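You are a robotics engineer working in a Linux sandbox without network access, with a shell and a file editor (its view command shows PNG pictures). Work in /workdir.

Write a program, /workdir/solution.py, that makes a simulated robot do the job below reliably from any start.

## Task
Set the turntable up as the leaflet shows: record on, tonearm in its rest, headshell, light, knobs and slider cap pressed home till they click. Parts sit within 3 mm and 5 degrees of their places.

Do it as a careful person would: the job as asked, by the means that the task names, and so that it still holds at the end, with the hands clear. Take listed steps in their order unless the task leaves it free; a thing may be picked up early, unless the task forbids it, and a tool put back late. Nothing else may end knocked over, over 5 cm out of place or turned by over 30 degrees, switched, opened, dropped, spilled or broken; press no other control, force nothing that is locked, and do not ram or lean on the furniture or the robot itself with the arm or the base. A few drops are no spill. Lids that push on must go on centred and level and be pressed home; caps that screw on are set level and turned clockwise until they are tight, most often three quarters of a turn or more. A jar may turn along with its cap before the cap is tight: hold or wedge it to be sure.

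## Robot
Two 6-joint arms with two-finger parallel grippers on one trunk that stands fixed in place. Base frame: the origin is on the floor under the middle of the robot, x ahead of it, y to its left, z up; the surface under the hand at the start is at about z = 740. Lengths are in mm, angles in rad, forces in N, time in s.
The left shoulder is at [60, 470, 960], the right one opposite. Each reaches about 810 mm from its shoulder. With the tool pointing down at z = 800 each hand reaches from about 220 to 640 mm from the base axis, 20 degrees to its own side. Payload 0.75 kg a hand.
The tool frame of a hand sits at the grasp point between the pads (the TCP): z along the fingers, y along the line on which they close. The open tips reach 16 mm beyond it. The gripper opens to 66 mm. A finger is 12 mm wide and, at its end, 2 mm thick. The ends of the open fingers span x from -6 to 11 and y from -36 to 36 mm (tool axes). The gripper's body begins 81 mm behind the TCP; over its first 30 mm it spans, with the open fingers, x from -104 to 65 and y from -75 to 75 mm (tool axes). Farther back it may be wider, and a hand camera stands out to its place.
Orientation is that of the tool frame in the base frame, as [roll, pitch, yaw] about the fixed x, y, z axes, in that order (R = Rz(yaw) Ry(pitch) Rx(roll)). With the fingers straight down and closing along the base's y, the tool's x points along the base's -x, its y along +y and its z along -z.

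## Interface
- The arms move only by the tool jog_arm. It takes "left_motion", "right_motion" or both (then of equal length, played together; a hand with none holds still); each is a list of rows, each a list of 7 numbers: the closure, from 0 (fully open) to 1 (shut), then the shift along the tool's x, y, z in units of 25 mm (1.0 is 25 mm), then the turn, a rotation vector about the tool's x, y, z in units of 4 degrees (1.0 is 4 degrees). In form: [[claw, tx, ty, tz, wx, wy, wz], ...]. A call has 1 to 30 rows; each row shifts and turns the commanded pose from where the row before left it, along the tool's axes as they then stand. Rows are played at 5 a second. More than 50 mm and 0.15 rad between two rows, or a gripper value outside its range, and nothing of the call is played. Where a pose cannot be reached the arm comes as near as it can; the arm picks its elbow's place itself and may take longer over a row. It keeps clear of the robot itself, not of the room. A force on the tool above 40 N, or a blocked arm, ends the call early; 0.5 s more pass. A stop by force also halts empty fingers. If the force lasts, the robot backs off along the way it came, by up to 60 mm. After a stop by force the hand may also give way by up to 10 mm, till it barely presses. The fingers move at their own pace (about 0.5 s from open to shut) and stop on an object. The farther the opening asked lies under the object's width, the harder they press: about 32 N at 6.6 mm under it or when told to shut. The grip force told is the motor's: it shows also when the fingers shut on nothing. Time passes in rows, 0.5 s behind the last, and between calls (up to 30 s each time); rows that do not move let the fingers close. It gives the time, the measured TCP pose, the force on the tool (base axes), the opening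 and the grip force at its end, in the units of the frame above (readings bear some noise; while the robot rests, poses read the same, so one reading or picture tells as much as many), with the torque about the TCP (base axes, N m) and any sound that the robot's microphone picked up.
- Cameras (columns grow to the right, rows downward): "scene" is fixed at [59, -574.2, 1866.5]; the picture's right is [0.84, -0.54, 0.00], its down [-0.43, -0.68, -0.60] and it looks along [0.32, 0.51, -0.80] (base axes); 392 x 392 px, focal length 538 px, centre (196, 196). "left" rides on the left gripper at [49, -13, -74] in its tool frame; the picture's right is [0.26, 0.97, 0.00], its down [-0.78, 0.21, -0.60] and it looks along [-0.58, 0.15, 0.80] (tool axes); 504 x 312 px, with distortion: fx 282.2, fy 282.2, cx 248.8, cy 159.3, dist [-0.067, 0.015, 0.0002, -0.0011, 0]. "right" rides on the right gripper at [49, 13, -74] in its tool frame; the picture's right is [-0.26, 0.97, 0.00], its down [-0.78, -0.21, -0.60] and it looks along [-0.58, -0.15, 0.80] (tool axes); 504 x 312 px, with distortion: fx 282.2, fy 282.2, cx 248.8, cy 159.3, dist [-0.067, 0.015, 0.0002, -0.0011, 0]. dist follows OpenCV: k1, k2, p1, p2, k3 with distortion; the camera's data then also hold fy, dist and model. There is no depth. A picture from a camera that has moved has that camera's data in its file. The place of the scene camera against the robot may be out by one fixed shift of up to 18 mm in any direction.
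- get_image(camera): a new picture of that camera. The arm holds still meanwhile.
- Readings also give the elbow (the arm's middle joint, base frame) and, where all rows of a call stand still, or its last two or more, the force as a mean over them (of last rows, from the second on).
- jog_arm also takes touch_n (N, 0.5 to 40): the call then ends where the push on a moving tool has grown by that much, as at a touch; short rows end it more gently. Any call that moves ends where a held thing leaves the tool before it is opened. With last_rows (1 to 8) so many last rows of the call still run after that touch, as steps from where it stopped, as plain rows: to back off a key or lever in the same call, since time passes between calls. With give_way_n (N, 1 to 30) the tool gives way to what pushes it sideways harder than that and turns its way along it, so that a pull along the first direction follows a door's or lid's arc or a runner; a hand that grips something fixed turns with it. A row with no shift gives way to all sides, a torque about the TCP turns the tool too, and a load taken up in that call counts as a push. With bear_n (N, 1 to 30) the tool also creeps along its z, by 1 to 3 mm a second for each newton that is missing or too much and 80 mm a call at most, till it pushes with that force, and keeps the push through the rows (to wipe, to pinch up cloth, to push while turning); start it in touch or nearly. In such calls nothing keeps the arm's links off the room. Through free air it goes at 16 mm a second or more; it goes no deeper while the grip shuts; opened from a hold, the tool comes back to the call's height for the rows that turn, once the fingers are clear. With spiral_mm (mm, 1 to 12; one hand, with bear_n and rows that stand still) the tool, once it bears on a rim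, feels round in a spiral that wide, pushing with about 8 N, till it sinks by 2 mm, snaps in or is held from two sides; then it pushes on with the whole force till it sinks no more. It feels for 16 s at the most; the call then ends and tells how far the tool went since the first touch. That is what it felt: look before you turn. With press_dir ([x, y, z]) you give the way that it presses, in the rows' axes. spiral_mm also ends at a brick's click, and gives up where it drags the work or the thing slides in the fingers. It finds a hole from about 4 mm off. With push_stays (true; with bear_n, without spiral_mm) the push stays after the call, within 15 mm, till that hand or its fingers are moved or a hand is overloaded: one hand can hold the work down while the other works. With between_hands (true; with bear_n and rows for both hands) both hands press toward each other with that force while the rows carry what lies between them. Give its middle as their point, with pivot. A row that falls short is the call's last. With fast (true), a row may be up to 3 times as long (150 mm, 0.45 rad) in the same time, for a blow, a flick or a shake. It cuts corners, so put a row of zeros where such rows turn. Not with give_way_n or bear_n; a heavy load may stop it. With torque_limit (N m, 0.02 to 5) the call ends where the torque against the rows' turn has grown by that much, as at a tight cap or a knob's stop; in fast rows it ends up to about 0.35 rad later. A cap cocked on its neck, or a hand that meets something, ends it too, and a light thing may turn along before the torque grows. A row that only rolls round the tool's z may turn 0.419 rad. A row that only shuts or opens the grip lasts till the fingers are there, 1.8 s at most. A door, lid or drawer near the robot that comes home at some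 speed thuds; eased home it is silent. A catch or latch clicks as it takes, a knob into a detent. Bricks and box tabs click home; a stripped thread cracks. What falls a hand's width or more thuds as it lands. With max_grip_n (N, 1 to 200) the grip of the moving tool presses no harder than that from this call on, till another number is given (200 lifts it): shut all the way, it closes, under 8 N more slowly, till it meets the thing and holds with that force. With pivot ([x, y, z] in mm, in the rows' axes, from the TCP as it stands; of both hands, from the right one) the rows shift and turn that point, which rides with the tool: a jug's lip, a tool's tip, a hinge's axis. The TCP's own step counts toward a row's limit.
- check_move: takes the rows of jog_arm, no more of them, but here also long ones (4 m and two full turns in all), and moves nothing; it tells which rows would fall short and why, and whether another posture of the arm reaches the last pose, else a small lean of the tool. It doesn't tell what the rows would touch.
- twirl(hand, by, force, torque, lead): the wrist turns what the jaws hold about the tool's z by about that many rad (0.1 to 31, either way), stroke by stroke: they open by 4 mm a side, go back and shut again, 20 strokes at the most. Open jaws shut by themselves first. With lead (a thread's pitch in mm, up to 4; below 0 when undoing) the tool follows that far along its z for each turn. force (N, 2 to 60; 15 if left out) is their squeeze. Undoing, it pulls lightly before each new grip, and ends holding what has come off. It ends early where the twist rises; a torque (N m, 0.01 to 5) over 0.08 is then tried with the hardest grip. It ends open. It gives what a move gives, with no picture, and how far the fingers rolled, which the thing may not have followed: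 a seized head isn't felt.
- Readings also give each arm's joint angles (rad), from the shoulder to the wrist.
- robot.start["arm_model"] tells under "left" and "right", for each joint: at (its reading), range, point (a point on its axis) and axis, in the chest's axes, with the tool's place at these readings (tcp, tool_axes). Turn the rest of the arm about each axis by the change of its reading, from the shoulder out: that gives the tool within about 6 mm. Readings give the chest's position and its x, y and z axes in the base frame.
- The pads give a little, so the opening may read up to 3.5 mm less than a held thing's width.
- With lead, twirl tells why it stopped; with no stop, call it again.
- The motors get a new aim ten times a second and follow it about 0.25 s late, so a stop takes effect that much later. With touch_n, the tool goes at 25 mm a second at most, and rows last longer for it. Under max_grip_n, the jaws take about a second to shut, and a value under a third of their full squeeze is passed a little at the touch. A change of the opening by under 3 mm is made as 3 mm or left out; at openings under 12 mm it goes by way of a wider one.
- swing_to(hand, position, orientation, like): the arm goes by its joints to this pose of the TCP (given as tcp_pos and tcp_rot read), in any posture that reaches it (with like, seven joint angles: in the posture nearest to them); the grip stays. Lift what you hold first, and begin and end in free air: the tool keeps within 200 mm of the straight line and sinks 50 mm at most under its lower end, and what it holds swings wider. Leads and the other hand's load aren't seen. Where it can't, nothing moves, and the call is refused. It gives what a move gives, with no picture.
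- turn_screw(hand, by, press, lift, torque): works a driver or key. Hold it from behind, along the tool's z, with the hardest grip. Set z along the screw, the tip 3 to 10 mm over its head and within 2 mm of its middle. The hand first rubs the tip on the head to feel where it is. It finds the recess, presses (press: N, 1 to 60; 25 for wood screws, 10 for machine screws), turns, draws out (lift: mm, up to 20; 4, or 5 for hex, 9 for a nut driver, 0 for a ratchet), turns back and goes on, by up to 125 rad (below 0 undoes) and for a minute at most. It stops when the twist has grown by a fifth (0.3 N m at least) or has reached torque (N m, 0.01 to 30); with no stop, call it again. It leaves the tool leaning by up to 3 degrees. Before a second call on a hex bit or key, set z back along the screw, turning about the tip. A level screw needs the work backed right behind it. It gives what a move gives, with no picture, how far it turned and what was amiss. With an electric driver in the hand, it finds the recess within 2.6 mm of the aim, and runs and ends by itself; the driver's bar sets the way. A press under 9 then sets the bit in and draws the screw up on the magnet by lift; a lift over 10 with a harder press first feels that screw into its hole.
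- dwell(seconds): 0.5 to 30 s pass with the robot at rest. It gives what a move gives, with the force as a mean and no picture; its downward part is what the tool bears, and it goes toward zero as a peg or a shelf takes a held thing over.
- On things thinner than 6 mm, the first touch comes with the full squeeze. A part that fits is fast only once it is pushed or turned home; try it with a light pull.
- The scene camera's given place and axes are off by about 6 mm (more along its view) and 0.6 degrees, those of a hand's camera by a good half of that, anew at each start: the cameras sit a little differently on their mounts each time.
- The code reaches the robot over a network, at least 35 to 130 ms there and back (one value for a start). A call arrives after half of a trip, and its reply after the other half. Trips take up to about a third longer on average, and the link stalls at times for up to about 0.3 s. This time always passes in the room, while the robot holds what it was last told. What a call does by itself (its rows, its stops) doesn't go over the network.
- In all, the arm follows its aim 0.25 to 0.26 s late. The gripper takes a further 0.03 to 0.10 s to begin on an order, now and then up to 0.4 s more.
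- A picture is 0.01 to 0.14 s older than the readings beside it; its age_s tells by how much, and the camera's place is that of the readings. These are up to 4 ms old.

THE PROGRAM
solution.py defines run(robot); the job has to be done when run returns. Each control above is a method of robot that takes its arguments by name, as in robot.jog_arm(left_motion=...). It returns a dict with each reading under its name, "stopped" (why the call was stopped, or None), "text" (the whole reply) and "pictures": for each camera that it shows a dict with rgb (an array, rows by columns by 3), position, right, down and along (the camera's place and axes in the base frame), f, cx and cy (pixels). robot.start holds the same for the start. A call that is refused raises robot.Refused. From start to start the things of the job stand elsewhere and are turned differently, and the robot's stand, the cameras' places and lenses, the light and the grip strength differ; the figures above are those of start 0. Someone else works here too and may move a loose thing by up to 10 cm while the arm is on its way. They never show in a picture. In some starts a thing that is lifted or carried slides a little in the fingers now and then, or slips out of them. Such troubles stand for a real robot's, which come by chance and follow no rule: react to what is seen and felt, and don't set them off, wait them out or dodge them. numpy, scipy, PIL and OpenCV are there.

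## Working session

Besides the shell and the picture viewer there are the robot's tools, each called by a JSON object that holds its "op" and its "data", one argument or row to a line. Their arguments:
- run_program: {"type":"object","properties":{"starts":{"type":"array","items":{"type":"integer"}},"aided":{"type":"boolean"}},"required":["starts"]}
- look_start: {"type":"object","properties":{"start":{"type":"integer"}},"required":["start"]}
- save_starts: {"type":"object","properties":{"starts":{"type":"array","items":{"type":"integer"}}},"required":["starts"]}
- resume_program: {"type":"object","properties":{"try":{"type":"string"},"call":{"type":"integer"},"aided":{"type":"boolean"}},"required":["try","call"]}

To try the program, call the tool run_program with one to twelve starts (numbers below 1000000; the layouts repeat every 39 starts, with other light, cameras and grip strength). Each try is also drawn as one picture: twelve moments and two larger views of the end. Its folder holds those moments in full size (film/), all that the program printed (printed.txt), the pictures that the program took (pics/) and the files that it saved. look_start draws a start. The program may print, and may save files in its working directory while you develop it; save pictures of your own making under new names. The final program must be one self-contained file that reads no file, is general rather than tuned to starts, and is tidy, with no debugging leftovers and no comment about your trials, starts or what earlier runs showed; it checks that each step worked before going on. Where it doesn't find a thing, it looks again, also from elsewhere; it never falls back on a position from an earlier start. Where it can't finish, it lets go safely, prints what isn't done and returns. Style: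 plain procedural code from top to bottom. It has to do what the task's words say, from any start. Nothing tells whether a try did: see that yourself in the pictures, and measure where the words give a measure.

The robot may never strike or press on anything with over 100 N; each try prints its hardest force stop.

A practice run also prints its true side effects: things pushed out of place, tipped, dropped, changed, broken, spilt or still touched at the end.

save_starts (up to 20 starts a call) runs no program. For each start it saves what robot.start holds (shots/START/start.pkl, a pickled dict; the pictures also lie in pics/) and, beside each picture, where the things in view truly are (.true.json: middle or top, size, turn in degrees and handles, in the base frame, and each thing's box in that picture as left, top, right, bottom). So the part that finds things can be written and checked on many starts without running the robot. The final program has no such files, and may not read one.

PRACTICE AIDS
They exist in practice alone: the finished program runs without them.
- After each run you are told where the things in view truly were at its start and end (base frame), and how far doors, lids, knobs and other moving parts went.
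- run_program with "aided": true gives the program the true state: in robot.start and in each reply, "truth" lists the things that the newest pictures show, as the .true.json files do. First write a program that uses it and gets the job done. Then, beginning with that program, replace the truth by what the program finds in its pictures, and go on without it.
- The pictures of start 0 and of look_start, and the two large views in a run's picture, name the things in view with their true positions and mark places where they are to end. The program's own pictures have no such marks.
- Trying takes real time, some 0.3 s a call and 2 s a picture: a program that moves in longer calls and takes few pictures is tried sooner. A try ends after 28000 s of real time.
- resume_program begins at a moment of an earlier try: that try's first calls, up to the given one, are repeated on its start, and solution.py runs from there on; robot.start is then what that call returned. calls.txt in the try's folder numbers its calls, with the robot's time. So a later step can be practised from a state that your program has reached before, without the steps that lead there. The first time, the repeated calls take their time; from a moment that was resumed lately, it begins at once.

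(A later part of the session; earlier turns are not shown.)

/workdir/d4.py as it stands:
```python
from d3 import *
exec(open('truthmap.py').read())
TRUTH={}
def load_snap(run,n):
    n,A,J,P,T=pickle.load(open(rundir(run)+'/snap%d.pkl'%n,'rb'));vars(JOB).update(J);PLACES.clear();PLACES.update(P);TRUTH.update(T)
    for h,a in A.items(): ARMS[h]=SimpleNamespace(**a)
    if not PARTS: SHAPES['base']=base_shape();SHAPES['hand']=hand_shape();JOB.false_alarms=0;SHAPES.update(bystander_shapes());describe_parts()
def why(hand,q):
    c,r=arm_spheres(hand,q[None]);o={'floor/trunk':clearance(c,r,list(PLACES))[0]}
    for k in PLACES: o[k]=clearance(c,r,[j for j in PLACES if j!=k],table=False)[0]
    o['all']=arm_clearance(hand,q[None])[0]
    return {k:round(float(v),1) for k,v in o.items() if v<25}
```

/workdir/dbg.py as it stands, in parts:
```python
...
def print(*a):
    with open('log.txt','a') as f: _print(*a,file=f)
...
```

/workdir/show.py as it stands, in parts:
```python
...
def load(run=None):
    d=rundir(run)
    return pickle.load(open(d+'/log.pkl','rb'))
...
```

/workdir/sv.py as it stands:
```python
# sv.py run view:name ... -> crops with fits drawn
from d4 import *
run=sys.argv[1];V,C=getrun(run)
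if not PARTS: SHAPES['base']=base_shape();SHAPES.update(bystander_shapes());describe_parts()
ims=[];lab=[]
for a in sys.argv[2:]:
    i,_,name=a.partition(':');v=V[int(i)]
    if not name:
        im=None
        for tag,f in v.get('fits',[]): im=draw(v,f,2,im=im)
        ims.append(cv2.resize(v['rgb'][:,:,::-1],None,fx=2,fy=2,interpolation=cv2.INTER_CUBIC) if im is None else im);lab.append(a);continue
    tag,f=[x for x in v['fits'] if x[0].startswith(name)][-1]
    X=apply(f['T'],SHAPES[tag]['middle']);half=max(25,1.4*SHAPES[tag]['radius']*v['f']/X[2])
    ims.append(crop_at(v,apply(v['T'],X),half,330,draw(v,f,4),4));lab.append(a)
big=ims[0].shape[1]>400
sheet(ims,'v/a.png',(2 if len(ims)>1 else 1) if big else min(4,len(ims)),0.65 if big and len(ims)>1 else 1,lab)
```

View /workdir/runs/047_start241/film.png

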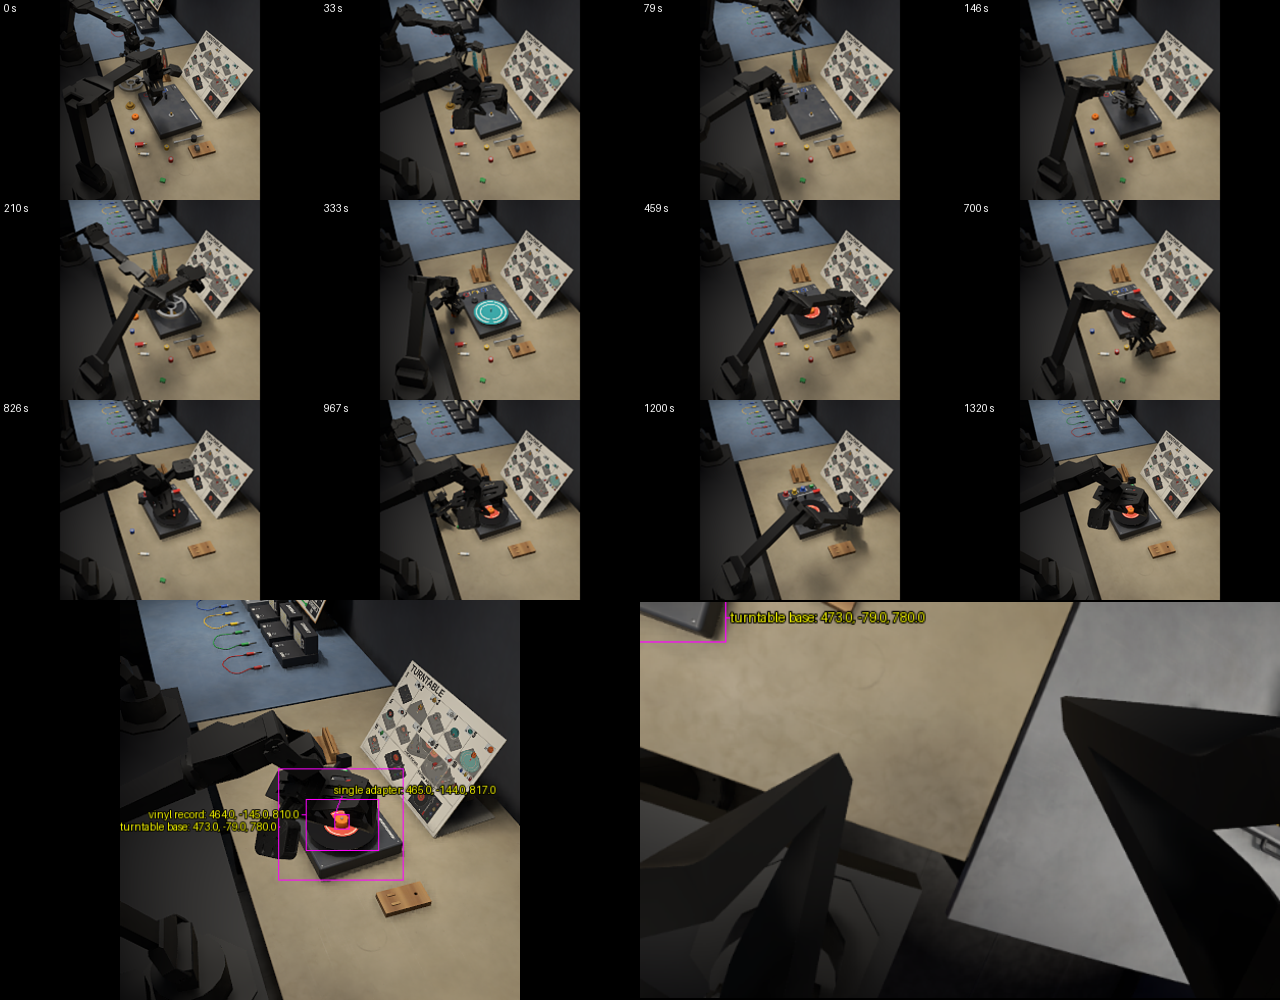

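```bash
cd /workdir && sed -n '/SNAP.*light/,$p' runs/047_start241/log.txt | cut -c1-175 | head -130
```

```text
SNAP 601 light
 604 1008 light v109 support 0.94 count 104 surprise 1.8
 604 1008 light v109 support 0.60 count 94 surprise 3.2
 607 1011 light v110 support 0.81 count 100 surprise 1.2
 607 1011 light v110 support 0.50 count 109 surprise 2.6
 607 1011 ends votes [97.3 29.4]
 607 1011 PLAN light 3.6 R37/52(cam below)
 612 1020 light v111 support 0.76 count 112 surprise 1.6
 620 1031 settled miss [-1.5 0.7 -0.7 -0.3 -0.0 0.3]
 621 1032 shut width 12.2 wanted 13.7 miss [-1.0 -0.4 -0.6 -0.4 -0.0 0.2]
 623 1034 light v112 support 0.82 count 87 surprise 2.5
 623 1034 hold change [0.0 0.4 -1.0 0.1 0.6 0.8]
 627 1040 base v113 support 0.84 count 57 surprise 3.8
 631 1045 base v114 support 0.83 count 340 surprise 3.7
 635 1052 base v115 support 0.90 count 325 surprise 2.9
 636 1052 light v116 support 0.96 count 90 surprise 2.9
 636 1052 hold change [0.8 0.3 -1.1 0.3 -1.3 -0.3]
 636 1052 base v116 support 0.87 count 113 surprise 5.3
 636 1052 base v116 support 0.87 count 112 surprise 2.0
 636 1052 light v115 support 0.98 count 48 surprise 1.2
 636 1052 aside change [0.8 -0.0 -0.8 -0.1 -1.8 -0.1]
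 643 1062 close miss [-0.1 0.1 0.9 -0.0 0.2 0.1]
 644 1064 stuck goal 5.6 left 10.0 miss [-1.4 -0.2 0.0 -0.2 0.2 0.2]
 646 1072 stuck goal 2.3 left 8.3 miss [-1.0 -0.2 0.0 -0.4 0.2 0.1]
 648 1081 stuck goal 1.9 left 7.9 miss [-1.1 -0.3 0.0 -0.2 0.4 -0.1]
 648 1081 SETBACK why Setback("the part doesn't go in")
 651 1085 light v117 support 0.98 count 91 surprise 1.1
 651 1085 hold change [0.9 0.6 0.2 0.3 -1.9 0.2]
 651 1085 PLAN light 1.5 R51/51(cam below)
 651 1085 swing refused q [0.5 0.8 1.3 1.1 0.7 -1.6] to [0.7 0.6 1.4 -0.0 0.7 -0.0]
 653 1098 swing refused q [0.7 0.6 1.4 -0.0 0.7 -0.0] to [0.9 0.7 1.4 -1.2 0.7 1.6]
 655 1110 SETBACK why Setback('a swing went astray')
 656 1110 light v118 support 0.34 count 95 surprise 1.4
 656 1110 light v118 support 0.34 count 81 surprise 2.9
 663 1121 down miss [-5.1 -4.4 -9.5 -1.3 1.1 0.0]
 670 1131 base v119 support 0.96 count 148 surprise 1.2
 673 1135 base v120 support 0.91 count 199 surprise 1.0
 676 1139 base v121 support 1.00 count 46 surprise 1.0
 679 1143 base v122 support 0.97 count 95 surprise 0.6
 683 1150 light v123 support 0.33 count 101 surprise 1.7
 683 1150 light v123 support 0.33 count 93 surprise 1.5
 686 1155 light v124 support 0.48 count 106 surprise 2.6
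 686 1155 light v124 support 0.50 count 104 surprise 1.7
 686 1155 ends votes [0.8 4.0]
 686 1155 SETBACK why Missing('light')
 689 1158 base v125 support 0.97 count 61 surprise 0.9
 692 1162 base v126 support 0.97 count 29 surprise 0.3
 695 1166 base v127 support 0.87 count 114 surprise 1.3
 698 1170 light v128 support 0.45 count 114 surprise 1.9
 698 1170 light v128 support 0.49 count 111 surprise 2.4
 702 1175 light v129 support 0.61 count 89 surprise 0.7
 702 1175 light v129 support 0.50 count 83 surprise 1.1
 702 1175 ends votes [24.1 18.1]
 702 1175 PLAN light 4.6 R52/37(cam above)
 709 1187 light v130 support 0.61 count 99 surprise 2.1
 714 1195 settled miss [-0.0 0.1 1.0 -0.0 -0.0 0.2]
 715 1196 shut width 0.0 wanted 13.7 miss [-0.2 -0.0 0.7 -0.0 -0.0 0.3]
 716 1198 SETBACK why Setback("the fingers didn't shut on the light as they should")
 718 1202 PLAN light 4.0 R53/37(cam below)
 722 1208 light v131 support 0.55 count 120 surprise 1.2
 722 1208 light v131 support 0.54 count 111 surprise 1.6
 722 1208 SETBACK why Missing('light')
 726 1213 base v132 support 0.98 count 88 surprise 1.1
 729 1216 base v133 support 0.82 count 104 surprise 0.7
 733 1222 light v134 support 0.35 count 107 surprise 1.4
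 733 1222 light v134 support 0.43 count 101 surprise 1.3
 737 1226 light v135 support 0.35 count 106 surprise 0.9
 737 1226 light v135 support 0.37 count 123 surprise 2.0
 737 1226 ends votes [-10.0 -0.7]
 737 1226 SETBACK why Missing('light')
 740 1229 base v136 support 1.00 count 53 surprise 0.8
 743 1233 base v137 support 0.89 count 177 surprise 0.8
 746 1238 base v138 support 0.98 count 170 surprise 2.4
 749 1242 base v139 support 0.86 count 79 surprise 1.1
 752 1245 base v140 support 0.96 count 80 surprise 0.6
 755 1248 base v141 support 0.00 count 0 surprise 0.0
 758 1252 base v142 support 0.87 count 131 surprise 1.3
 761 1256 base v143 support 0.91 count 315 surprise 1.5
 765 1260 light v144 support 0.42 count 88 surprise 1.6
 765 1260 light v144 support 0.60 count 93 surprise 2.0
 769 1265 light v145 support 0.43 count 121 surprise 2.1
 769 1265 light v145 support 0.51 count 112 surprise 3.5
 769 1265 ends votes [4.7 30.6]
 769 1265 PLAN light 4.3 R38/52(cam below)
 774 1272 light v146 support 0.58 count 105 surprise 2.1
 774 1272 light v146 support 0.58 count 104 surprise 1.5
 774 1272 SETBACK why Missing('light')
 778 1276 base v147 support 0.95 count 99 surprise 0.9
 781 1280 base v148 support 0.89 count 111 surprise 0.7
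 784 1285 light v149 support 0.34 count 119 surprise 2.1
 784 1285 light v149 support 0.39 count 93 surprise 1.2
 788 1291 light v150 support 0.45 count 95 surprise 1.6
 788 1291 light v150 support 0.33 count 97 surprise 1.6
 788 1291 ends votes [-2.6 -7.9]
 788 1291 SETBACK why Missing('light')
 792 1296 base v151 support 1.00 count 79 surprise 0.8
 795 1300 base v152 support 0.89 count 165 surprise 0.9
 798 1305 base v153 support 0.95 count 191 surprise 1.6
 801 1309 base v154 support 0.92 count 73 surprise 0.5
 804 1313 light v155 support 0.22 count 102 surprise 2.1
 804 1313 light v155 support 0.24 count 99 surprise 2.4
 807 1316 light v156 support 0.22 count 92 surprise 2.4
 807 1316 light v156 support 0.29 count 99 surprise 0.7
 807 1316 ends votes [-35.0 -27.2]
 807 1316 SETBACK why Missing('light')
 807 1316 crash why no headway with the light (light)
Stopped: no headway with the light (light)
Not done: light
END
     TRUE hub [-0.49 -0.61 -0.25] tilt 0 yaw 40
     TRUE platter [-0.49 -0.61  0.  ] tilt 0 yaw -114
     TRUE slipmat [-0.44  0.39  0.5 ] tilt 180 yaw 128
     TRUE adapter [-0.49 -0.61  0.5 ] tilt 0 yaw -94
     TRUE record [-1.44  0.44  0.5 ] tilt 180 yaw 152
     TRUE tonearm [-0.56  1.53 -0.85] tilt 90 yaw 1
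     TRUE counterweight [-0.83  0.12 -0.3 ] tilt 90 yaw -179
     TRUE headshell [ 0.57  0.99 -0.83] tilt 91 yaw 1
     TRUE red knob [-0.98  1.56 -0.4 ] tilt 0 yaw 64
     TRUE yellow knob [-0.6   1.47 -0.4 ] tilt 0 yaw -111
     TRUE blue knob [-0.22  1.38 -0.4 ] tilt 0 yaw -160
     TRUE cap [ 0.05  1.29 -0.5 ] tilt 0 yaw 0
RSS 267 CPU 151
```

```bash
cd /workdir && sed -n '/SNAP.*hub/,/SNAP.*slipmat/p' runs/047_start242/log.txt | cut -c1-175 | head -70; echo; grep -B8 -A6 "astray" runs/047_start231/log.txt | cut -c1-200; echo; grep -B6 -A16 "no way" runs/047_start233/log.txt | cut -c1-150
```

```text
SNAP 92 hub
  92  130 PLAN hub 0.6 L15/15(cam above)
  97  147 hub v31 support 0.85 count 467 surprise 1.2
 104  158 settled miss [-2.1 2.7 -2.3 0.1 0.1 -0.1]
 105  159 shut width 35.5 wanted 36 miss [-2.7 4.0 -2.1 0.4 0.3 -0.1]
     call 106 jog_arm stopped in row 7 (left hand): the held thing left the tool; the commanded pose is now the measured one 
 106  162 SETBACK why Setback('the hand was stopped')
 107  162 hub v32 support 0.32 count 328 surprise 1.7
 107  162 hub v32 support 0.52 count 379 surprise 4.1
 107  162 PLAN hub 0.5 L14/14(cam above)
 111  168 base v33 support 0.86 count 191 surprise 0.6
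 116  176 base v34 support 0.63 count 133 surprise 0.9
 116  176 base v34 support 0.64 count 136 surprise 0.3
 117  176 hub v35 support 0.32 count 329 surprise 2.8
 117  176 hub v35 support 0.32 count 401 surprise 3.9
 117  176 base v35 support 0.89 count 101 surprise 0.4
 117  176 hub v34 support 0.45 count 162 surprise 2.5
 117  176 SETBACK why Setback("the hub isn't in the fingers as it should be")
 120  180 hub v36 support 0.28 count 326 surprise 2.5
 120  180 hub v36 support 0.35 count 401 surprise 2.8
     MOVED 120 turntable base [-9.  9.  0.] turn 4 tilt 0
 127  192 down miss [-3.1 4.1 -5.0 0.7 0.3 -0.0]
 134  203 base v37 support 0.07 count 15 surprise 0.3
 134  203 PLAN hub 0.7 L15/15(cam below)
 140  214 hub v38 support 0.93 count 421 surprise 1.7
 144  221 settled miss [0.3 0.9 0.6 0.2 0.0 0.1]
 145  222 shut width 35.4 wanted 36 miss [-0.1 1.0 0.6 0.2 0.1 0.1]
 147  224 hub v39 support 0.83 count 425 surprise 0.3
 147  224 hold change [-0.1 -0.1 0.0 0.1 0.5 0.1]
 151  228 base v40 support 0.10 count 118 surprise 2.0
 151  228 base v40 support 0.90 count 166 surprise 2.7
 153  231 hub v41 support 0.86 count 424 surprise 0.4
 153  231 hold change [0.1 -0.2 -0.1 -0.3 -0.2 0.4]
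 153  231 base v41 support 0.90 count 50 surprise 0.7
 155  234 close miss [0.0 0.5 -1.3 0.3 -0.1 -0.1]
 158  240 in left 1.9 miss [-0.5 0.4 -1.9 0.1 -0.2 -0.0]
 160  243 press n 5.0 left -0.5 miss [-0.4 -0.1 0.5 -0.0 0.0 0.1] force [-2.0 2.0 4.3]
 164  249 base v42 support 0.91 count 106 surprise 0.6
 164  249 hub v42 support 0.80 count 394 surprise 1.9
 164  249 result off [-0.4 0.1 -0.9] tilt 3.6
     TRUE hub [ 0.3  -0.32 -0.25] tilt 0 yaw -128
SNAP 164 platter
 164  249 PLAN platter 1.6 L8/7(cam above)
 169  255 platter v43 support 0.74 count 585 surprise 0.7
 169  255 platter v43 support 0.64 count 599 surprise 0.2
 169  255 platter v43 support 0.64 count 598 surprise 0.3
 169  255 platter v43 support 0.64 count 598 surprise 0.4
 169  255 platter v43 support 0.65 count 599 surprise 0.1
 169  255 platter v43 support 0.71 count 586 surprise 0.8
 169  255 platter v43 support 0.74 count 578 surprise 0.7
 169  255 platter v43 support 0.75 count 589 surprise 0.1
 169  255 platter v43 support 0.79 count 593 surprise 1.0
 169  255 platter v43 support 0.79 count 592 surprise 1.2
 169  255 platter v43 support 0.72 count 603 surprise 0.1
 169  255 platter v43 support 0.68 count 602 surprise 0.6
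 169  255 platter v43 support 0.66 count 601 surprise 0.4
 169  255 SETBACK why Setback('the platter has been moved')
 169  255 PLAN platter 1.6 L8/7(cam above)
 172  260 platter v44 support 0.76 count 594 surprise 0.4
 172  260 platter v44 support 0.69 count 569 surprise 0.9
 172  260 platter v44 support 0.67 count 579 surprise 0.8
 172  260 platter v44 support 0.66 count 586 surprise 1.0
 172  260 platter v44 support 0.63 count 600 surprise 0.9
 172  260 platter v44 support 0.64 count 596 surprise 0.9
 172  260 platter v44 support 0.64 count 595 surprise 1.3
 172  260 platter v44 support 0.76 count 593 surprise 0.3
 172  260 platter v44 support 0.76 count 594 surprise 1.8
 172  260 platter v44 support 0.62 count 591 surprise 0.8
 172  260 platter v44 support 0.61 count 592 surprise 1.1
 172  260 platter v44 support 0.66 count 577 surprise 0.7

SNAP 331 counterweight
 331  572 PLAN counterweight 3.0 R23/37(cam above)
 336  578 counterweight v61 support 0.90 count 79 surprise 0.9
 339  584 settled miss [-0.4 -0.8 0.9 -0.4 0.1 0.1]
 340  585 shut width 26.9 wanted 28 miss [1.4 0.1 0.1 -0.2 -0.4 0.0]
 342  587 counterweight v62 support 0.99 count 77 surprise 0.8
 342  587 hold change [0.8 -0.2 0.3 0.0 -0.0 0.0]
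     call 343 swing_to heard: thud stopped (right hand): the held thing left the tool; the commanded pose is now the measured one thud
 343  590 SETBACK why Setback('a swing went astray')
 348  596 base v63 support 0.93 count 352 surprise 2.4
 348  596 PLAN counterweight 5.5 R53/42(cam above)
 353  607 counterweight v64 support 0.91 count 105 surprise 1.0
 357  613 settled miss [-0.5 0.1 -0.3 0.1 -0.3 0.2]
 358  615 shut width 26.9 wanted 28 miss [0.4 -1.8 -0.6 0.1 -0.2 -0.1]
 360  617 counterweight v65 support 0.99 count 86 surprise 2.7

 355  636 PLAN counterweight inf 
 355  636 PLAN counterweight inf 
 355  636 PLAN counterweight inf 
 355  636 PLAN counterweight inf 
 355  636 PLAN counterweight inf 
 355  636 PLAN counterweight inf 
 355  636 SETBACK why Setback('there is no way to bring the counterweight to its place')
 359  670 base v69 support 0.00 count 0 surprise 0.0
 359  670 PLAN counterweight 6.3 L53/42(cam above)
 366  682 counterweight v70 support 0.89 count 112 surprise 1.2
 368  686 settled miss [-0.4 -0.0 -0.6 0.1 0.0 -0.2]
 369  687 shut width 26.9 wanted 28 miss [0.1 1.2 -0.4 0.1 -0.1 0.3]
 371  689 counterweight v71 support 0.97 count 97 surprise 1.2
 371  689 hold change [-0.4 -0.5 -0.2 0.4 -0.3 -0.5]
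 371  689 swing refused q [0.9 0.6 2.2 0.0 -0.5 0.0] to [0.6 0.5 1.1 0.0 0.6 -2.5]
 377  712 base v72 support 0.93 count 162 surprise 0.8
 383  722 base v73 support 0.91 count 268 surprise 1.1
 384  722 counterweight v74 support 0.90 count 98 surprise 0.3
 384  722 hold change [-0.0 -0.0 0.1 0.0 0.5 0.1]
 384  722 base v74 support 0.75 count 59 surprise 1.1
 384  722 counterweight v73 support 1.00 count 18 surprise 0.4
 384  722 tonearm v74 support 0.89 count 124 surprise 1.5
 384  722 host change [-0.5 0.1 -0.3 0.7 0.4 -0.4]
```

```bash
cd /workdir && python - <<'E'
import pickle,numpy as np
np.set_printoptions(precision=2,suppress=True,linewidth=200)
L=pickle.load(open('runs/047_start241/log.pkl','rb'))[0]
for t,c in L:
    if t=='call' and 648<=c['n']<=670:
        r=c['r'];h=[(k,len(v)) for k,v in c['args'].items() if 'motion' in k]
        tr={x['name']:x for x in r.get('truth') or []}
        print(c['n'],c['name'],h,r.get('clock'),r.get('stopped'),r.get('right_tcp_pos'),r.get('right_joint angles'),r.get('right_ft_force'),r.get('right_gripper_width'),r.get('left_tcp_pos'),tr.get('target light',{}).get('centre'),tr.get('target light',{}).get('tilt'))
E
grep -E "^ *(649|65[0-9]|66[0-9]) " runs/047_start241/calls.txt; python sv.py 47_241 115 116 117 118 123 124; grep -c "swing refused" runs/04[2-7]*/log.txt | grep -v ":0"
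```

```text
648 jog_arm [('right_motion', 6)] 1080.7 None [547.6, -68.7, 834.7] [0.506, 0.827, 0.0, 1.302, 1.157, 0.675, -1.691] [-5.4, -5.0, 8.5] 12.1 [461.2, -25.2, 908.8] [557.0, -70.0, 821.0] 0
649 jog_arm [('right_motion', 7)] 1082.7 None [547.5, -68.9, 834.6] [0.506, 0.827, 0.0, 1.302, 1.155, 0.677, -1.689] [-1.2, -1.5, 1.2] 12.1 [461.2, -25.2, 908.7] [557.0, -70.0, 821.0] 0
650 jog_arm [('right_motion', 7)] 1084.7 None [546.8, -69.4, 851.3] [0.506, 0.794, 0.0, 1.299, 1.105, 0.693, -1.627] [-0.3, -0.7, -4.3] 12.1 [461.1, -25.4, 908.6] [556.0, -70.0, 837.0] 0
651 get_image [] None None None None None None None [556.0, -70.0, 837.0] 0
652 jog_arm [('right_motion', 30)] 1091.8 None [507.6, -76.0, 843.4] [0.621, 0.705, 0.0, 1.335, 0.485, 0.691, -0.744] [11.3, 9.0, -2.8] 12.2 [461.6, -25.0, 908.3] [513.0, -72.0, 828.0] 9
653 jog_arm [('right_motion', 27)] 1097.8 None [505.4, -105.1, 848.3] [0.693, 0.641, 0.0, 1.391, -0.033, 0.698, -0.026] [7.8, 2.5, -2.4] 12.2 [467.2, -20.0, 907.6] [515.0, -98.0, 833.0] 36
654 jog_arm [('right_motion', 30)] 1104.4 None [517.8, -109.8, 854.2] [0.766, 0.653, 0.0, 1.389, -0.466, 0.707, 0.588] [-6.6, -11.1, 5.7] 12.2 [482.3, -4.4, 902.9] [529.0, -107.0, 837.0] 41
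655 jog_arm [('right_motion', 25)] 1110.0 None [519.1, -109.2, 854.0] [0.77, 0.654, 0.0, 1.389, -0.487, 0.702, 0.607] [-3.3, -7.3, 5.4] 12.2 [482.8, -3.3, 902.1] [531.0, -107.0, 837.0] 41
656 get_image [] None None None None None None None [531.0, -107.0, 837.0] 41
657 swing_to [] 1111.8 None [518.8, -109.5, 853.8] [0.77, 0.654, 0.0, 1.389, -0.485, 0.705, 0.604] [-4.0, -4.6, 0.7] 12.2 [482.5, -3.4, 901.8] [530.0, -107.0, 836.0] 41
658 swing_to [] 1113.1 None [494.5, -208.7, 911.2] [0.552, 0.3, 0.0, 1.772, -0.047, 0.555, 0.681] [6.5, 4.6, -1.3] 12.2 [459.5, -26.0, 903.5] [508.0, -205.0, 897.0] 40
659 swing_to [] 1114.3 None [298.6, -137.2, 841.7] [0.965, 0.361, 0.0, 1.845, -0.044, 0.904, 0.667] [-0.7, -0.5, 2.4] 12.2 [459.5, -26.1, 903.7] [300.0, -133.0, 820.0] 14
660 swing_to [] 1115.2 None [301.6, -133.1, 805.8] [0.967, 0.478, 0.0, 1.794, -0.044, 0.899, 0.663] [-4.2, -5.4, 1.5] 12.2 [459.5, -26.1, 903.8] [302.0, -130.0, 783.0] 11
661 jog_arm [('right_motion', 3)] 1116.4 None [301.8, -132.8, 805.6] [0.965, 0.48, 0.0, 1.792, -0.044, 0.899, 0.663] [-2.3, -5.1, 2.2] 12.2 [459.6, -26.1, 904.0] [302.0, -129.0, 783.0] 11
662 jog_arm [('right_motion', 8)] 1118.6 None [302.3, -130.9, 787.5] [0.965, 0.522, 0.0, 1.794, -0.042, 0.85, 0.663] [-2.4, -2.4, 16.1] 12.2 [459.5, -26.0, 904.1] [303.0, -128.0, 765.0] 10
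663 jog_arm [('right_motion', 8)] 1120.8 None [307.5, -128.5, 786.4] [0.96, 0.524, 0.0, 1.796, -0.044, 0.824, 0.665] [-2.3, -4.1, 24.9] 12.2 [459.6, -26.1, 904.3] [307.0, -126.0, 765.0] 3
664 jog_arm [('right_motion', 7)] 1122.8 None [307.6, -128.2, 786.5] [0.96, 0.524, 0.0, 1.794, -0.045, 0.824, 0.665] [-2.4, -2.6, 4.1] 12.2 [459.6, -26.1, 904.5] [307.0, -126.0, 765.0] 3
665 jog_arm [('right_motion', 3)] 1124.2 None [308.6, -126.6, 786.6] [0.96, 0.524, 0.0, 1.794, -0.045, 0.813, 0.663] [0.2, 1.5, 1.1] 24.2 [459.6, -26.1, 904.6] [308.0, -125.0, 765.0] 0
666 jog_arm [('right_motion', 10)] 1126.8 None [308.7, -128.6, 825.0] [0.96, 0.442, 0.0, 1.778, -0.049, 0.915, 0.66] [0.6, -0.5, -3.6] 24.2 [459.7, -26.2, 904.6] [308.0, -125.0, 765.0] 0
667 swing_to [] 1128.4 None [257.7, -122.9, 980.6] [0.955, 0.021, 0.0, 1.845, 0.225, 1.056, 1.745] [4.1, 6.8, 0.1] 24.2 [459.7, -26.2, 904.7] [308.0, -125.0, 765.0] 0
668 jog_arm [('right_motion', 3)] 1129.5 None [257.5, -123.1, 980.5] [0.955, 0.021, 0.0, 1.847, 0.227, 1.056, 1.747] [4.9, 5.7, 1.0] 24.2 [459.7, -26.2, 904.8] [308.0, -125.0, 765.0] 0
669 jog_arm [('right_motion', 3)] 1130.9 None [257.2, -123.1, 980.5] [0.953, 0.021, 0.0, 1.847, 0.232, 1.056, 1.747] [4.0, 5.8, 0.9] 66.0 [459.7, -26.2, 904.8] [308.0, -125.0, 765.0] 0
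670 get_image [] None None None None None None None [308.0, -125.0, 765.0] 0
649 1082.7 s jog_arm
650 1084.7 s jog_arm
651 1084.7 s get_image
652 1091.8 s jog_arm
653 1097.8 s jog_arm
654 1104.4 s jog_arm
655 1110.0 s jog_arm
656 1110.1 s get_image
657 1111.8 s swing_to
658 1113.1 s swing_to
659 1114.3 s swing_to
660 1115.2 s swing_to
661 1116.4 s jog_arm
662 1118.6 s jog_arm
663 1120.8 s jog_arm
664 1122.8 s jog_arm
665 1124.2 s jog_arm
666 1126.8 s jog_arm
667 1128.4 s swing_to
668 1129.5 s jog_arm
669 1130.9 s jog_arm
runs/042_start127/log.txt:2
runs/042_start131/log.txt:5
runs/042_start138/log.txt:3
runs/042_start141/log.txt:7
runs/042_start142/log.txt:6
runs/042_start152/log.txt:6
runs/042_start200/log.txt:1
runs/042_start201/log.txt:7
runs/042_start202/log.txt:7
runs/042_start203/log.txt:3
runs/042_start204/log.txt:4
runs/042_start205/log.txt:8
runs/043_start127/log.txt:7
runs/043_start152/log.txt:6
runs/043_start206/log.txt:7
runs/043_start207/log.txt:2
runs/043_start208/log.txt:5
runs/043_start209/log.txt:12
runs/043_start210/log.txt:6
runs/043_start211/log.txt:7
runs/043_start213/log.txt:2
runs/043_start214/log.txt:3
runs/043_start215/log.txt:4
runs/044_start209/log.txt:4
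runs/044_start211/log.txt:6
runs/044_start212/log.txt:7
runs/044_start213/log.txt:5
runs/044_start216/log.txt:4
runs/044_start217/log.txt:4
runs/044_start218/log.txt:4
runs/044_start219/log.txt:7
runs/044_start220/log.txt:5
runs/044_start222/log.txt:2
runs/044_start223/log.txt:6
runs/045_start225/log.txt:10
runs/045_start226/log.txt:8
runs/045_start227/log.txt:11
runs/045_start228/log.txt:11
runs/045_start229/log.txt:10
runs/047_start231/log.txt:6
runs/047_start232/log.txt:4
runs/047_start233/log.txt:7
runs/047_start234/log.txt:4
runs/047_start241/log.txt:9
runs/047_start242/log.txt:4
runs/047_start243/log.txt:2
runs/047_start244/log.txt:7
```

View /workdir/v/a.png

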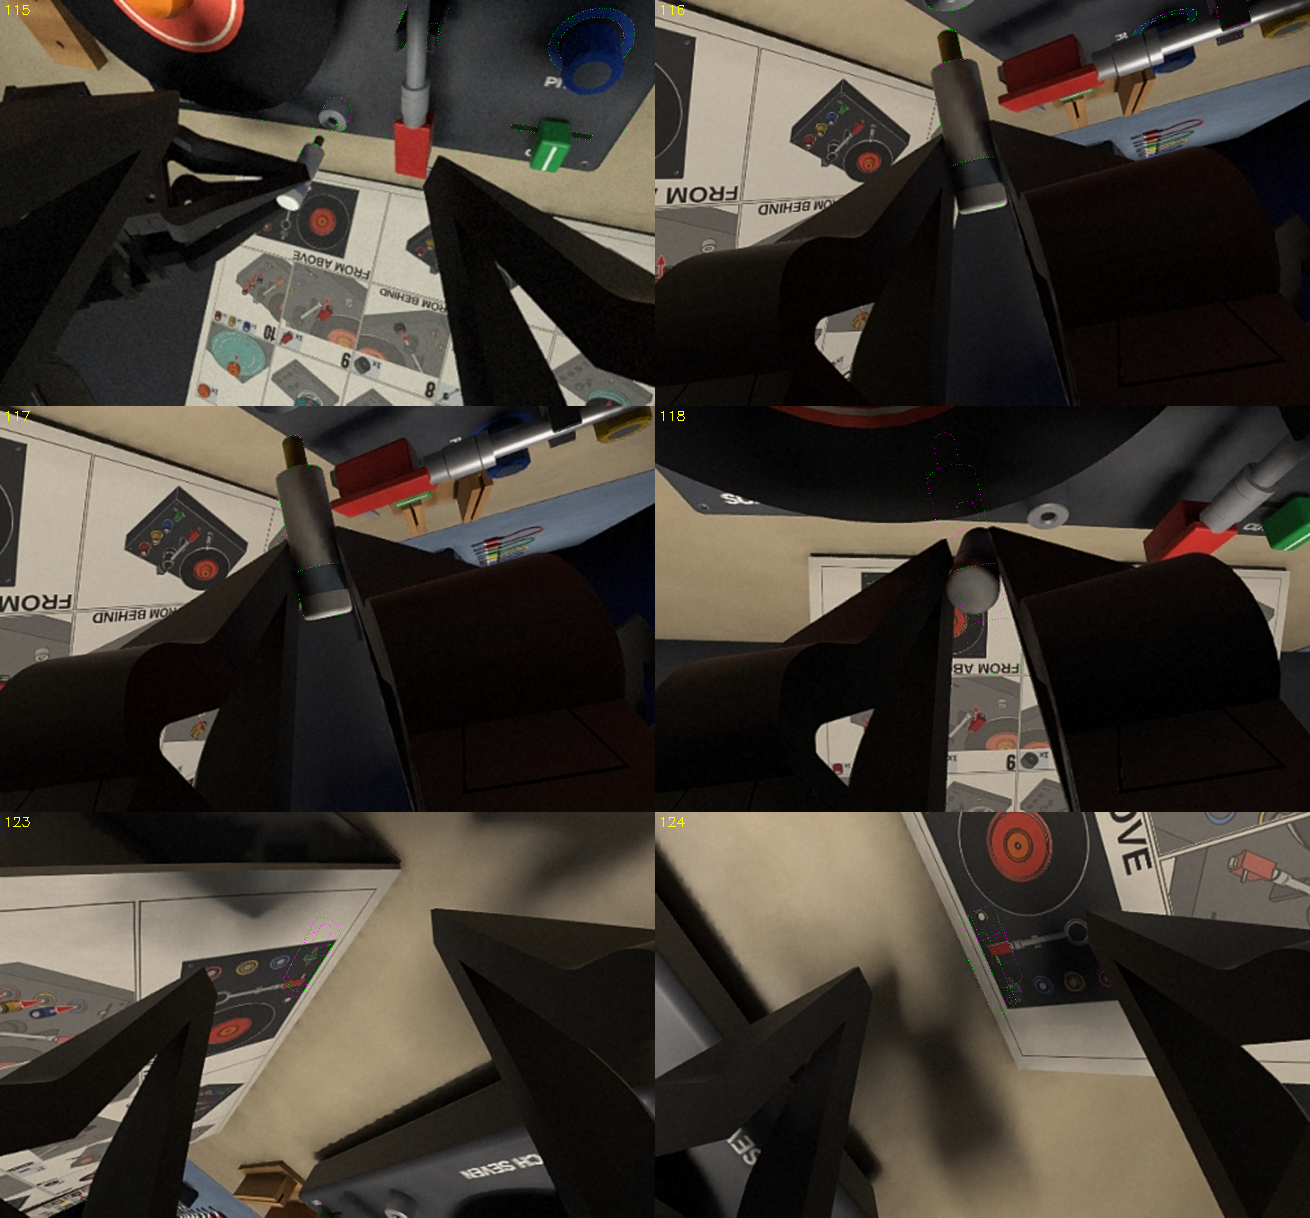

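```bash
cd /workdir && cat > cl.py <<'E'
import pickle,numpy as np,sys
run,a,b,hand,thing=sys.argv[1],int(sys.argv[2]),int(sys.argv[3]),sys.argv[4],sys.argv[5:]
r,s=run.split('_');L=pickle.load(open('runs/%03d_start%s/log.pkl'%(int(r),s),'rb'))[0]
for t,c in L:
    if t=='call' and a<=c['n']<=b:
        r=c['r'];h=[(k[0],len(v)) for k,v in c['args'].items() if 'motion' in k] or c['args'].get('hand') or c['args'].get('camera')
        tr={x['name']:x for x in r.get('truth') or []}
        print(c['n'],c['name'][:3],h,(r.get('stopped') or '')[:30],r.get(hand+'_tcp_pos',''),np.round(np.delete(r[hand+'_joint angles'],2),2).tolist() if hand+'_joint angles' in r else '',r.get(hand+'_ft_force',''),r.get(hand+'_gripper_width',''),*[(tr[k]['centre'],tr[k]['tilt']) for k in thing if k in tr])
E
python cl.py 47_242 97 128 left 'spindle hub' 'turntable base'; python sv.py 47_242 31 32 34 35 36 38
```

```text
97 get left      ([305.0, 169.0, 761.0], 0) ([497.0, 24.0, 780.0], 0)
98 jog [('l', 7)]  [305.8, 159.0, 780.9] [0.9, 0.61, 1.68, -0.0, 1.1, -0.14] [-0.1, -1.2, 3.0] 52.0 ([305.0, 169.0, 761.0], 0) ([497.0, 24.0, 780.0], 0)
99 jog [('l', 7)]  [305.8, 164.4, 763.4] [0.9, 0.64, 1.7, -0.01, 1.06, -0.14] [0.7, -0.9, 2.2] 52.0 ([305.0, 169.0, 761.0], 0) ([497.0, 24.0, 780.0], 0)
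100 jog [('l', 3)]  [305.2, 165.1, 764.5] [0.9, 0.64, 1.7, -0.01, 1.07, -0.13] [4.8, -3.9, -3.8] 52.0 ([305.0, 169.0, 761.0], 0) ([497.0, 24.0, 780.0], 0)
101 jog [('l', 3)]  [307.3, 161.9, 766.2] [0.9, 0.64, 1.69, -0.0, 1.07, -0.13] [-0.6, 1.7, -2.6] 52.0 ([305.0, 169.0, 761.0], 0) ([497.0, 24.0, 780.0], 0)
102 jog [('l', 3)]  [305.8, 163.3, 763.5] [0.9, 0.64, 1.7, -0.0, 1.06, -0.13] [-0.1, -1.4, 2.6] 52.0 ([305.0, 169.0, 761.0], 0) ([497.0, 24.0, 780.0], 0)
103 jog [('l', 3)]  [305.1, 165.1, 764.2] [0.9, 0.64, 1.7, -0.0, 1.07, -0.13] [3.0, -3.4, -3.3] 52.0 ([305.0, 169.0, 761.0], 0) ([497.0, 24.0, 780.0], 0)
104 jog [('l', 3)]  [307.5, 161.1, 767.1] [0.9, 0.64, 1.68, -0.0, 1.07, -0.13] [-0.6, 2.5, -2.5] 52.0 ([305.0, 169.0, 761.0], 0) ([497.0, 24.0, 780.0], 0)
105 jog [('l', 3)]  [308.1, 159.9, 766.9] [0.9, 0.64, 1.68, -0.0, 1.07, -0.13] [0.4, -0.7, 0.0] 35.5 ([305.0, 169.0, 761.0], 0) ([497.0, 24.0, 780.0], 0)
106 jog [('l', 7)] stopped in row 7 (left hand):  [306.6, 160.8, 788.3] [0.9, 0.59, 1.68, 0.0, 1.12, -0.14] [-0.6, 1.1, 0.3] 6.4 ([304.0, 171.0, 761.0], 0) ([497.0, 24.0, 780.0], 0)
107 get left      ([304.0, 171.0, 761.0], 0) ([497.0, 24.0, 780.0], 0)
108 swi left  [316.3, 147.8, 834.7] [0.9, 0.48, 1.68, 0.0, 1.13, -0.14] [2.5, -4.4, -5.2] 6.4 ([315.0, 156.0, 806.0], 7) ([497.0, 24.0, 780.0], 0)
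109 swi left  [497.4, 95.2, 862.1] [0.74, 0.74, 1.13, -0.09, 1.06, -2.64] [-7.8, 6.5, -1.1] 6.4 ([508.0, 91.0, 834.0], 2) ([497.0, 24.0, 780.0], 0)
110 jog [('l', 3)]  [497.7, 95.0, 862.0] [0.74, 0.74, 1.12, -0.09, 1.06, -2.64] [-8.7, 6.5, 0.0] 6.4 ([508.0, 91.0, 834.0], 2) ([497.0, 24.0, 780.0], 0)
111 get left      ([508.0, 91.0, 834.0], 2) ([497.0, 24.0, 780.0], 0)
112 jog [('l', 6)]  [503.9, 91.6, 840.2] [0.73, 0.78, 1.11, -0.09, 1.02, -2.63] [-7.0, 5.3, 0.3] 6.4 ([516.0, 87.0, 812.0], 3) ([497.0, 24.0, 780.0], 0)
113 swi right  [504.0, 91.6, 839.9] [0.73, 0.79, 1.11, -0.09, 1.02, -2.63] [-5.9, 4.4, 0.4] 6.4 ([516.0, 87.0, 812.0], 2) ([497.0, 24.0, 780.0], 0)
114 swi right  [504.0, 91.5, 839.7] [0.73, 0.79, 1.11, -0.09, 1.02, -2.63] [-5.0, 3.4, -0.9] 6.4 ([516.0, 87.0, 812.0], 2) ([497.0, 24.0, 780.0], 0)
115 jog [('r', 3)]  [504.1, 91.5, 839.8] [0.73, 0.79, 1.11, -0.09, 1.02, -2.63] [-5.4, 4.2, -0.7] 6.4 ([516.0, 87.0, 812.0], 2) ([497.0, 24.0, 780.0], 0)
116 get right      ([516.0, 87.0, 812.0], 2) ([497.0, 24.0, 780.0], 0)
117 get left      ([516.0, 87.0, 812.0], 2) ([497.0, 24.0, 780.0], 0)
118 jog [('l', 7)]  [504.0, 91.5, 839.6] [0.73, 0.79, 1.11, -0.09, 1.02, -2.63] [1.2, -0.1, -2.4] 6.4 ([516.0, 87.0, 812.0], 2) ([497.0, 24.0, 780.0], 0)
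119 jog [('l', 4)]  [503.8, 91.7, 839.6] [0.73, 0.78, 1.12, -0.09, 1.02, -2.63] [8.8, -8.5, -3.0] 6.4 ([516.0, 87.0, 811.0], 3) ([497.0, 24.0, 780.0], 0)
120 get left      ([516.0, 87.0, 811.0], 3) ([497.0, 24.0, 780.0], 0)
121 swi left  [484.6, 106.8, 864.0] [0.73, 0.67, 1.24, -0.08, 1.01, -2.64] [7.9, -7.6, -2.6] 6.4 ([498.0, 101.0, 836.0], 8) ([488.0, 33.0, 780.0], 0)
122 swi left  [330.4, 102.3, 835.8] [1.06, 0.61, 1.47, -0.31, 1.23, -1.84] [4.7, -8.3, -4.7] 6.4 ([346.0, 109.0, 811.0], 16) ([488.0, 33.0, 780.0], 0)
123 swi left  [279.1, 32.2, 859.3] [1.09, 0.57, 1.42, 0.04, 1.14, -2.65] [-3.4, 8.5, -1.3] 6.4 ([286.0, 29.0, 830.0], 6) ([488.0, 33.0, 780.0], 0)
124 swi left  [253.4, 33.9, 804.9] [1.14, 0.63, 1.51, 0.04, 1.0, -2.61] [0.5, -0.3, 1.0] 6.4 ([259.0, 30.0, 775.0], 7) ([488.0, 33.0, 780.0], 0)
125 jog [('l', 3)]  [253.3, 34.0, 804.4] [1.14, 0.63, 1.51, 0.04, 1.0, -2.61] [0.9, 0.0, 0.9] 6.4 ([259.0, 30.0, 775.0], 7) ([488.0, 33.0, 780.0], 0)
126 jog [('l', 7)]  [253.7, 33.4, 788.2] [1.14, 0.66, 1.52, 0.04, 0.96, -2.61] [-3.7, 9.0, 15.2] 6.4 ([260.0, 29.0, 761.0], 0) ([488.0, 33.0, 780.0], 0)
127 jog [('l', 8)]  [257.3, 27.4, 782.5] [1.14, 0.68, 1.5, 0.04, 0.94, -2.61] [-4.2, 8.4, 15.4] 6.4 ([262.0, 24.0, 761.0], 0) ([488.0, 33.0, 780.0], 0)
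128 jog [('l', 7)]  [257.8, 25.9, 782.5] [1.14, 0.68, 1.5, 0.04, 0.93, -2.61] [-0.5, -1.2, 4.6] 6.4 ([263.0, 22.0, 761.0], 0) ([488.0, 33.0, 780.0], 0)
```

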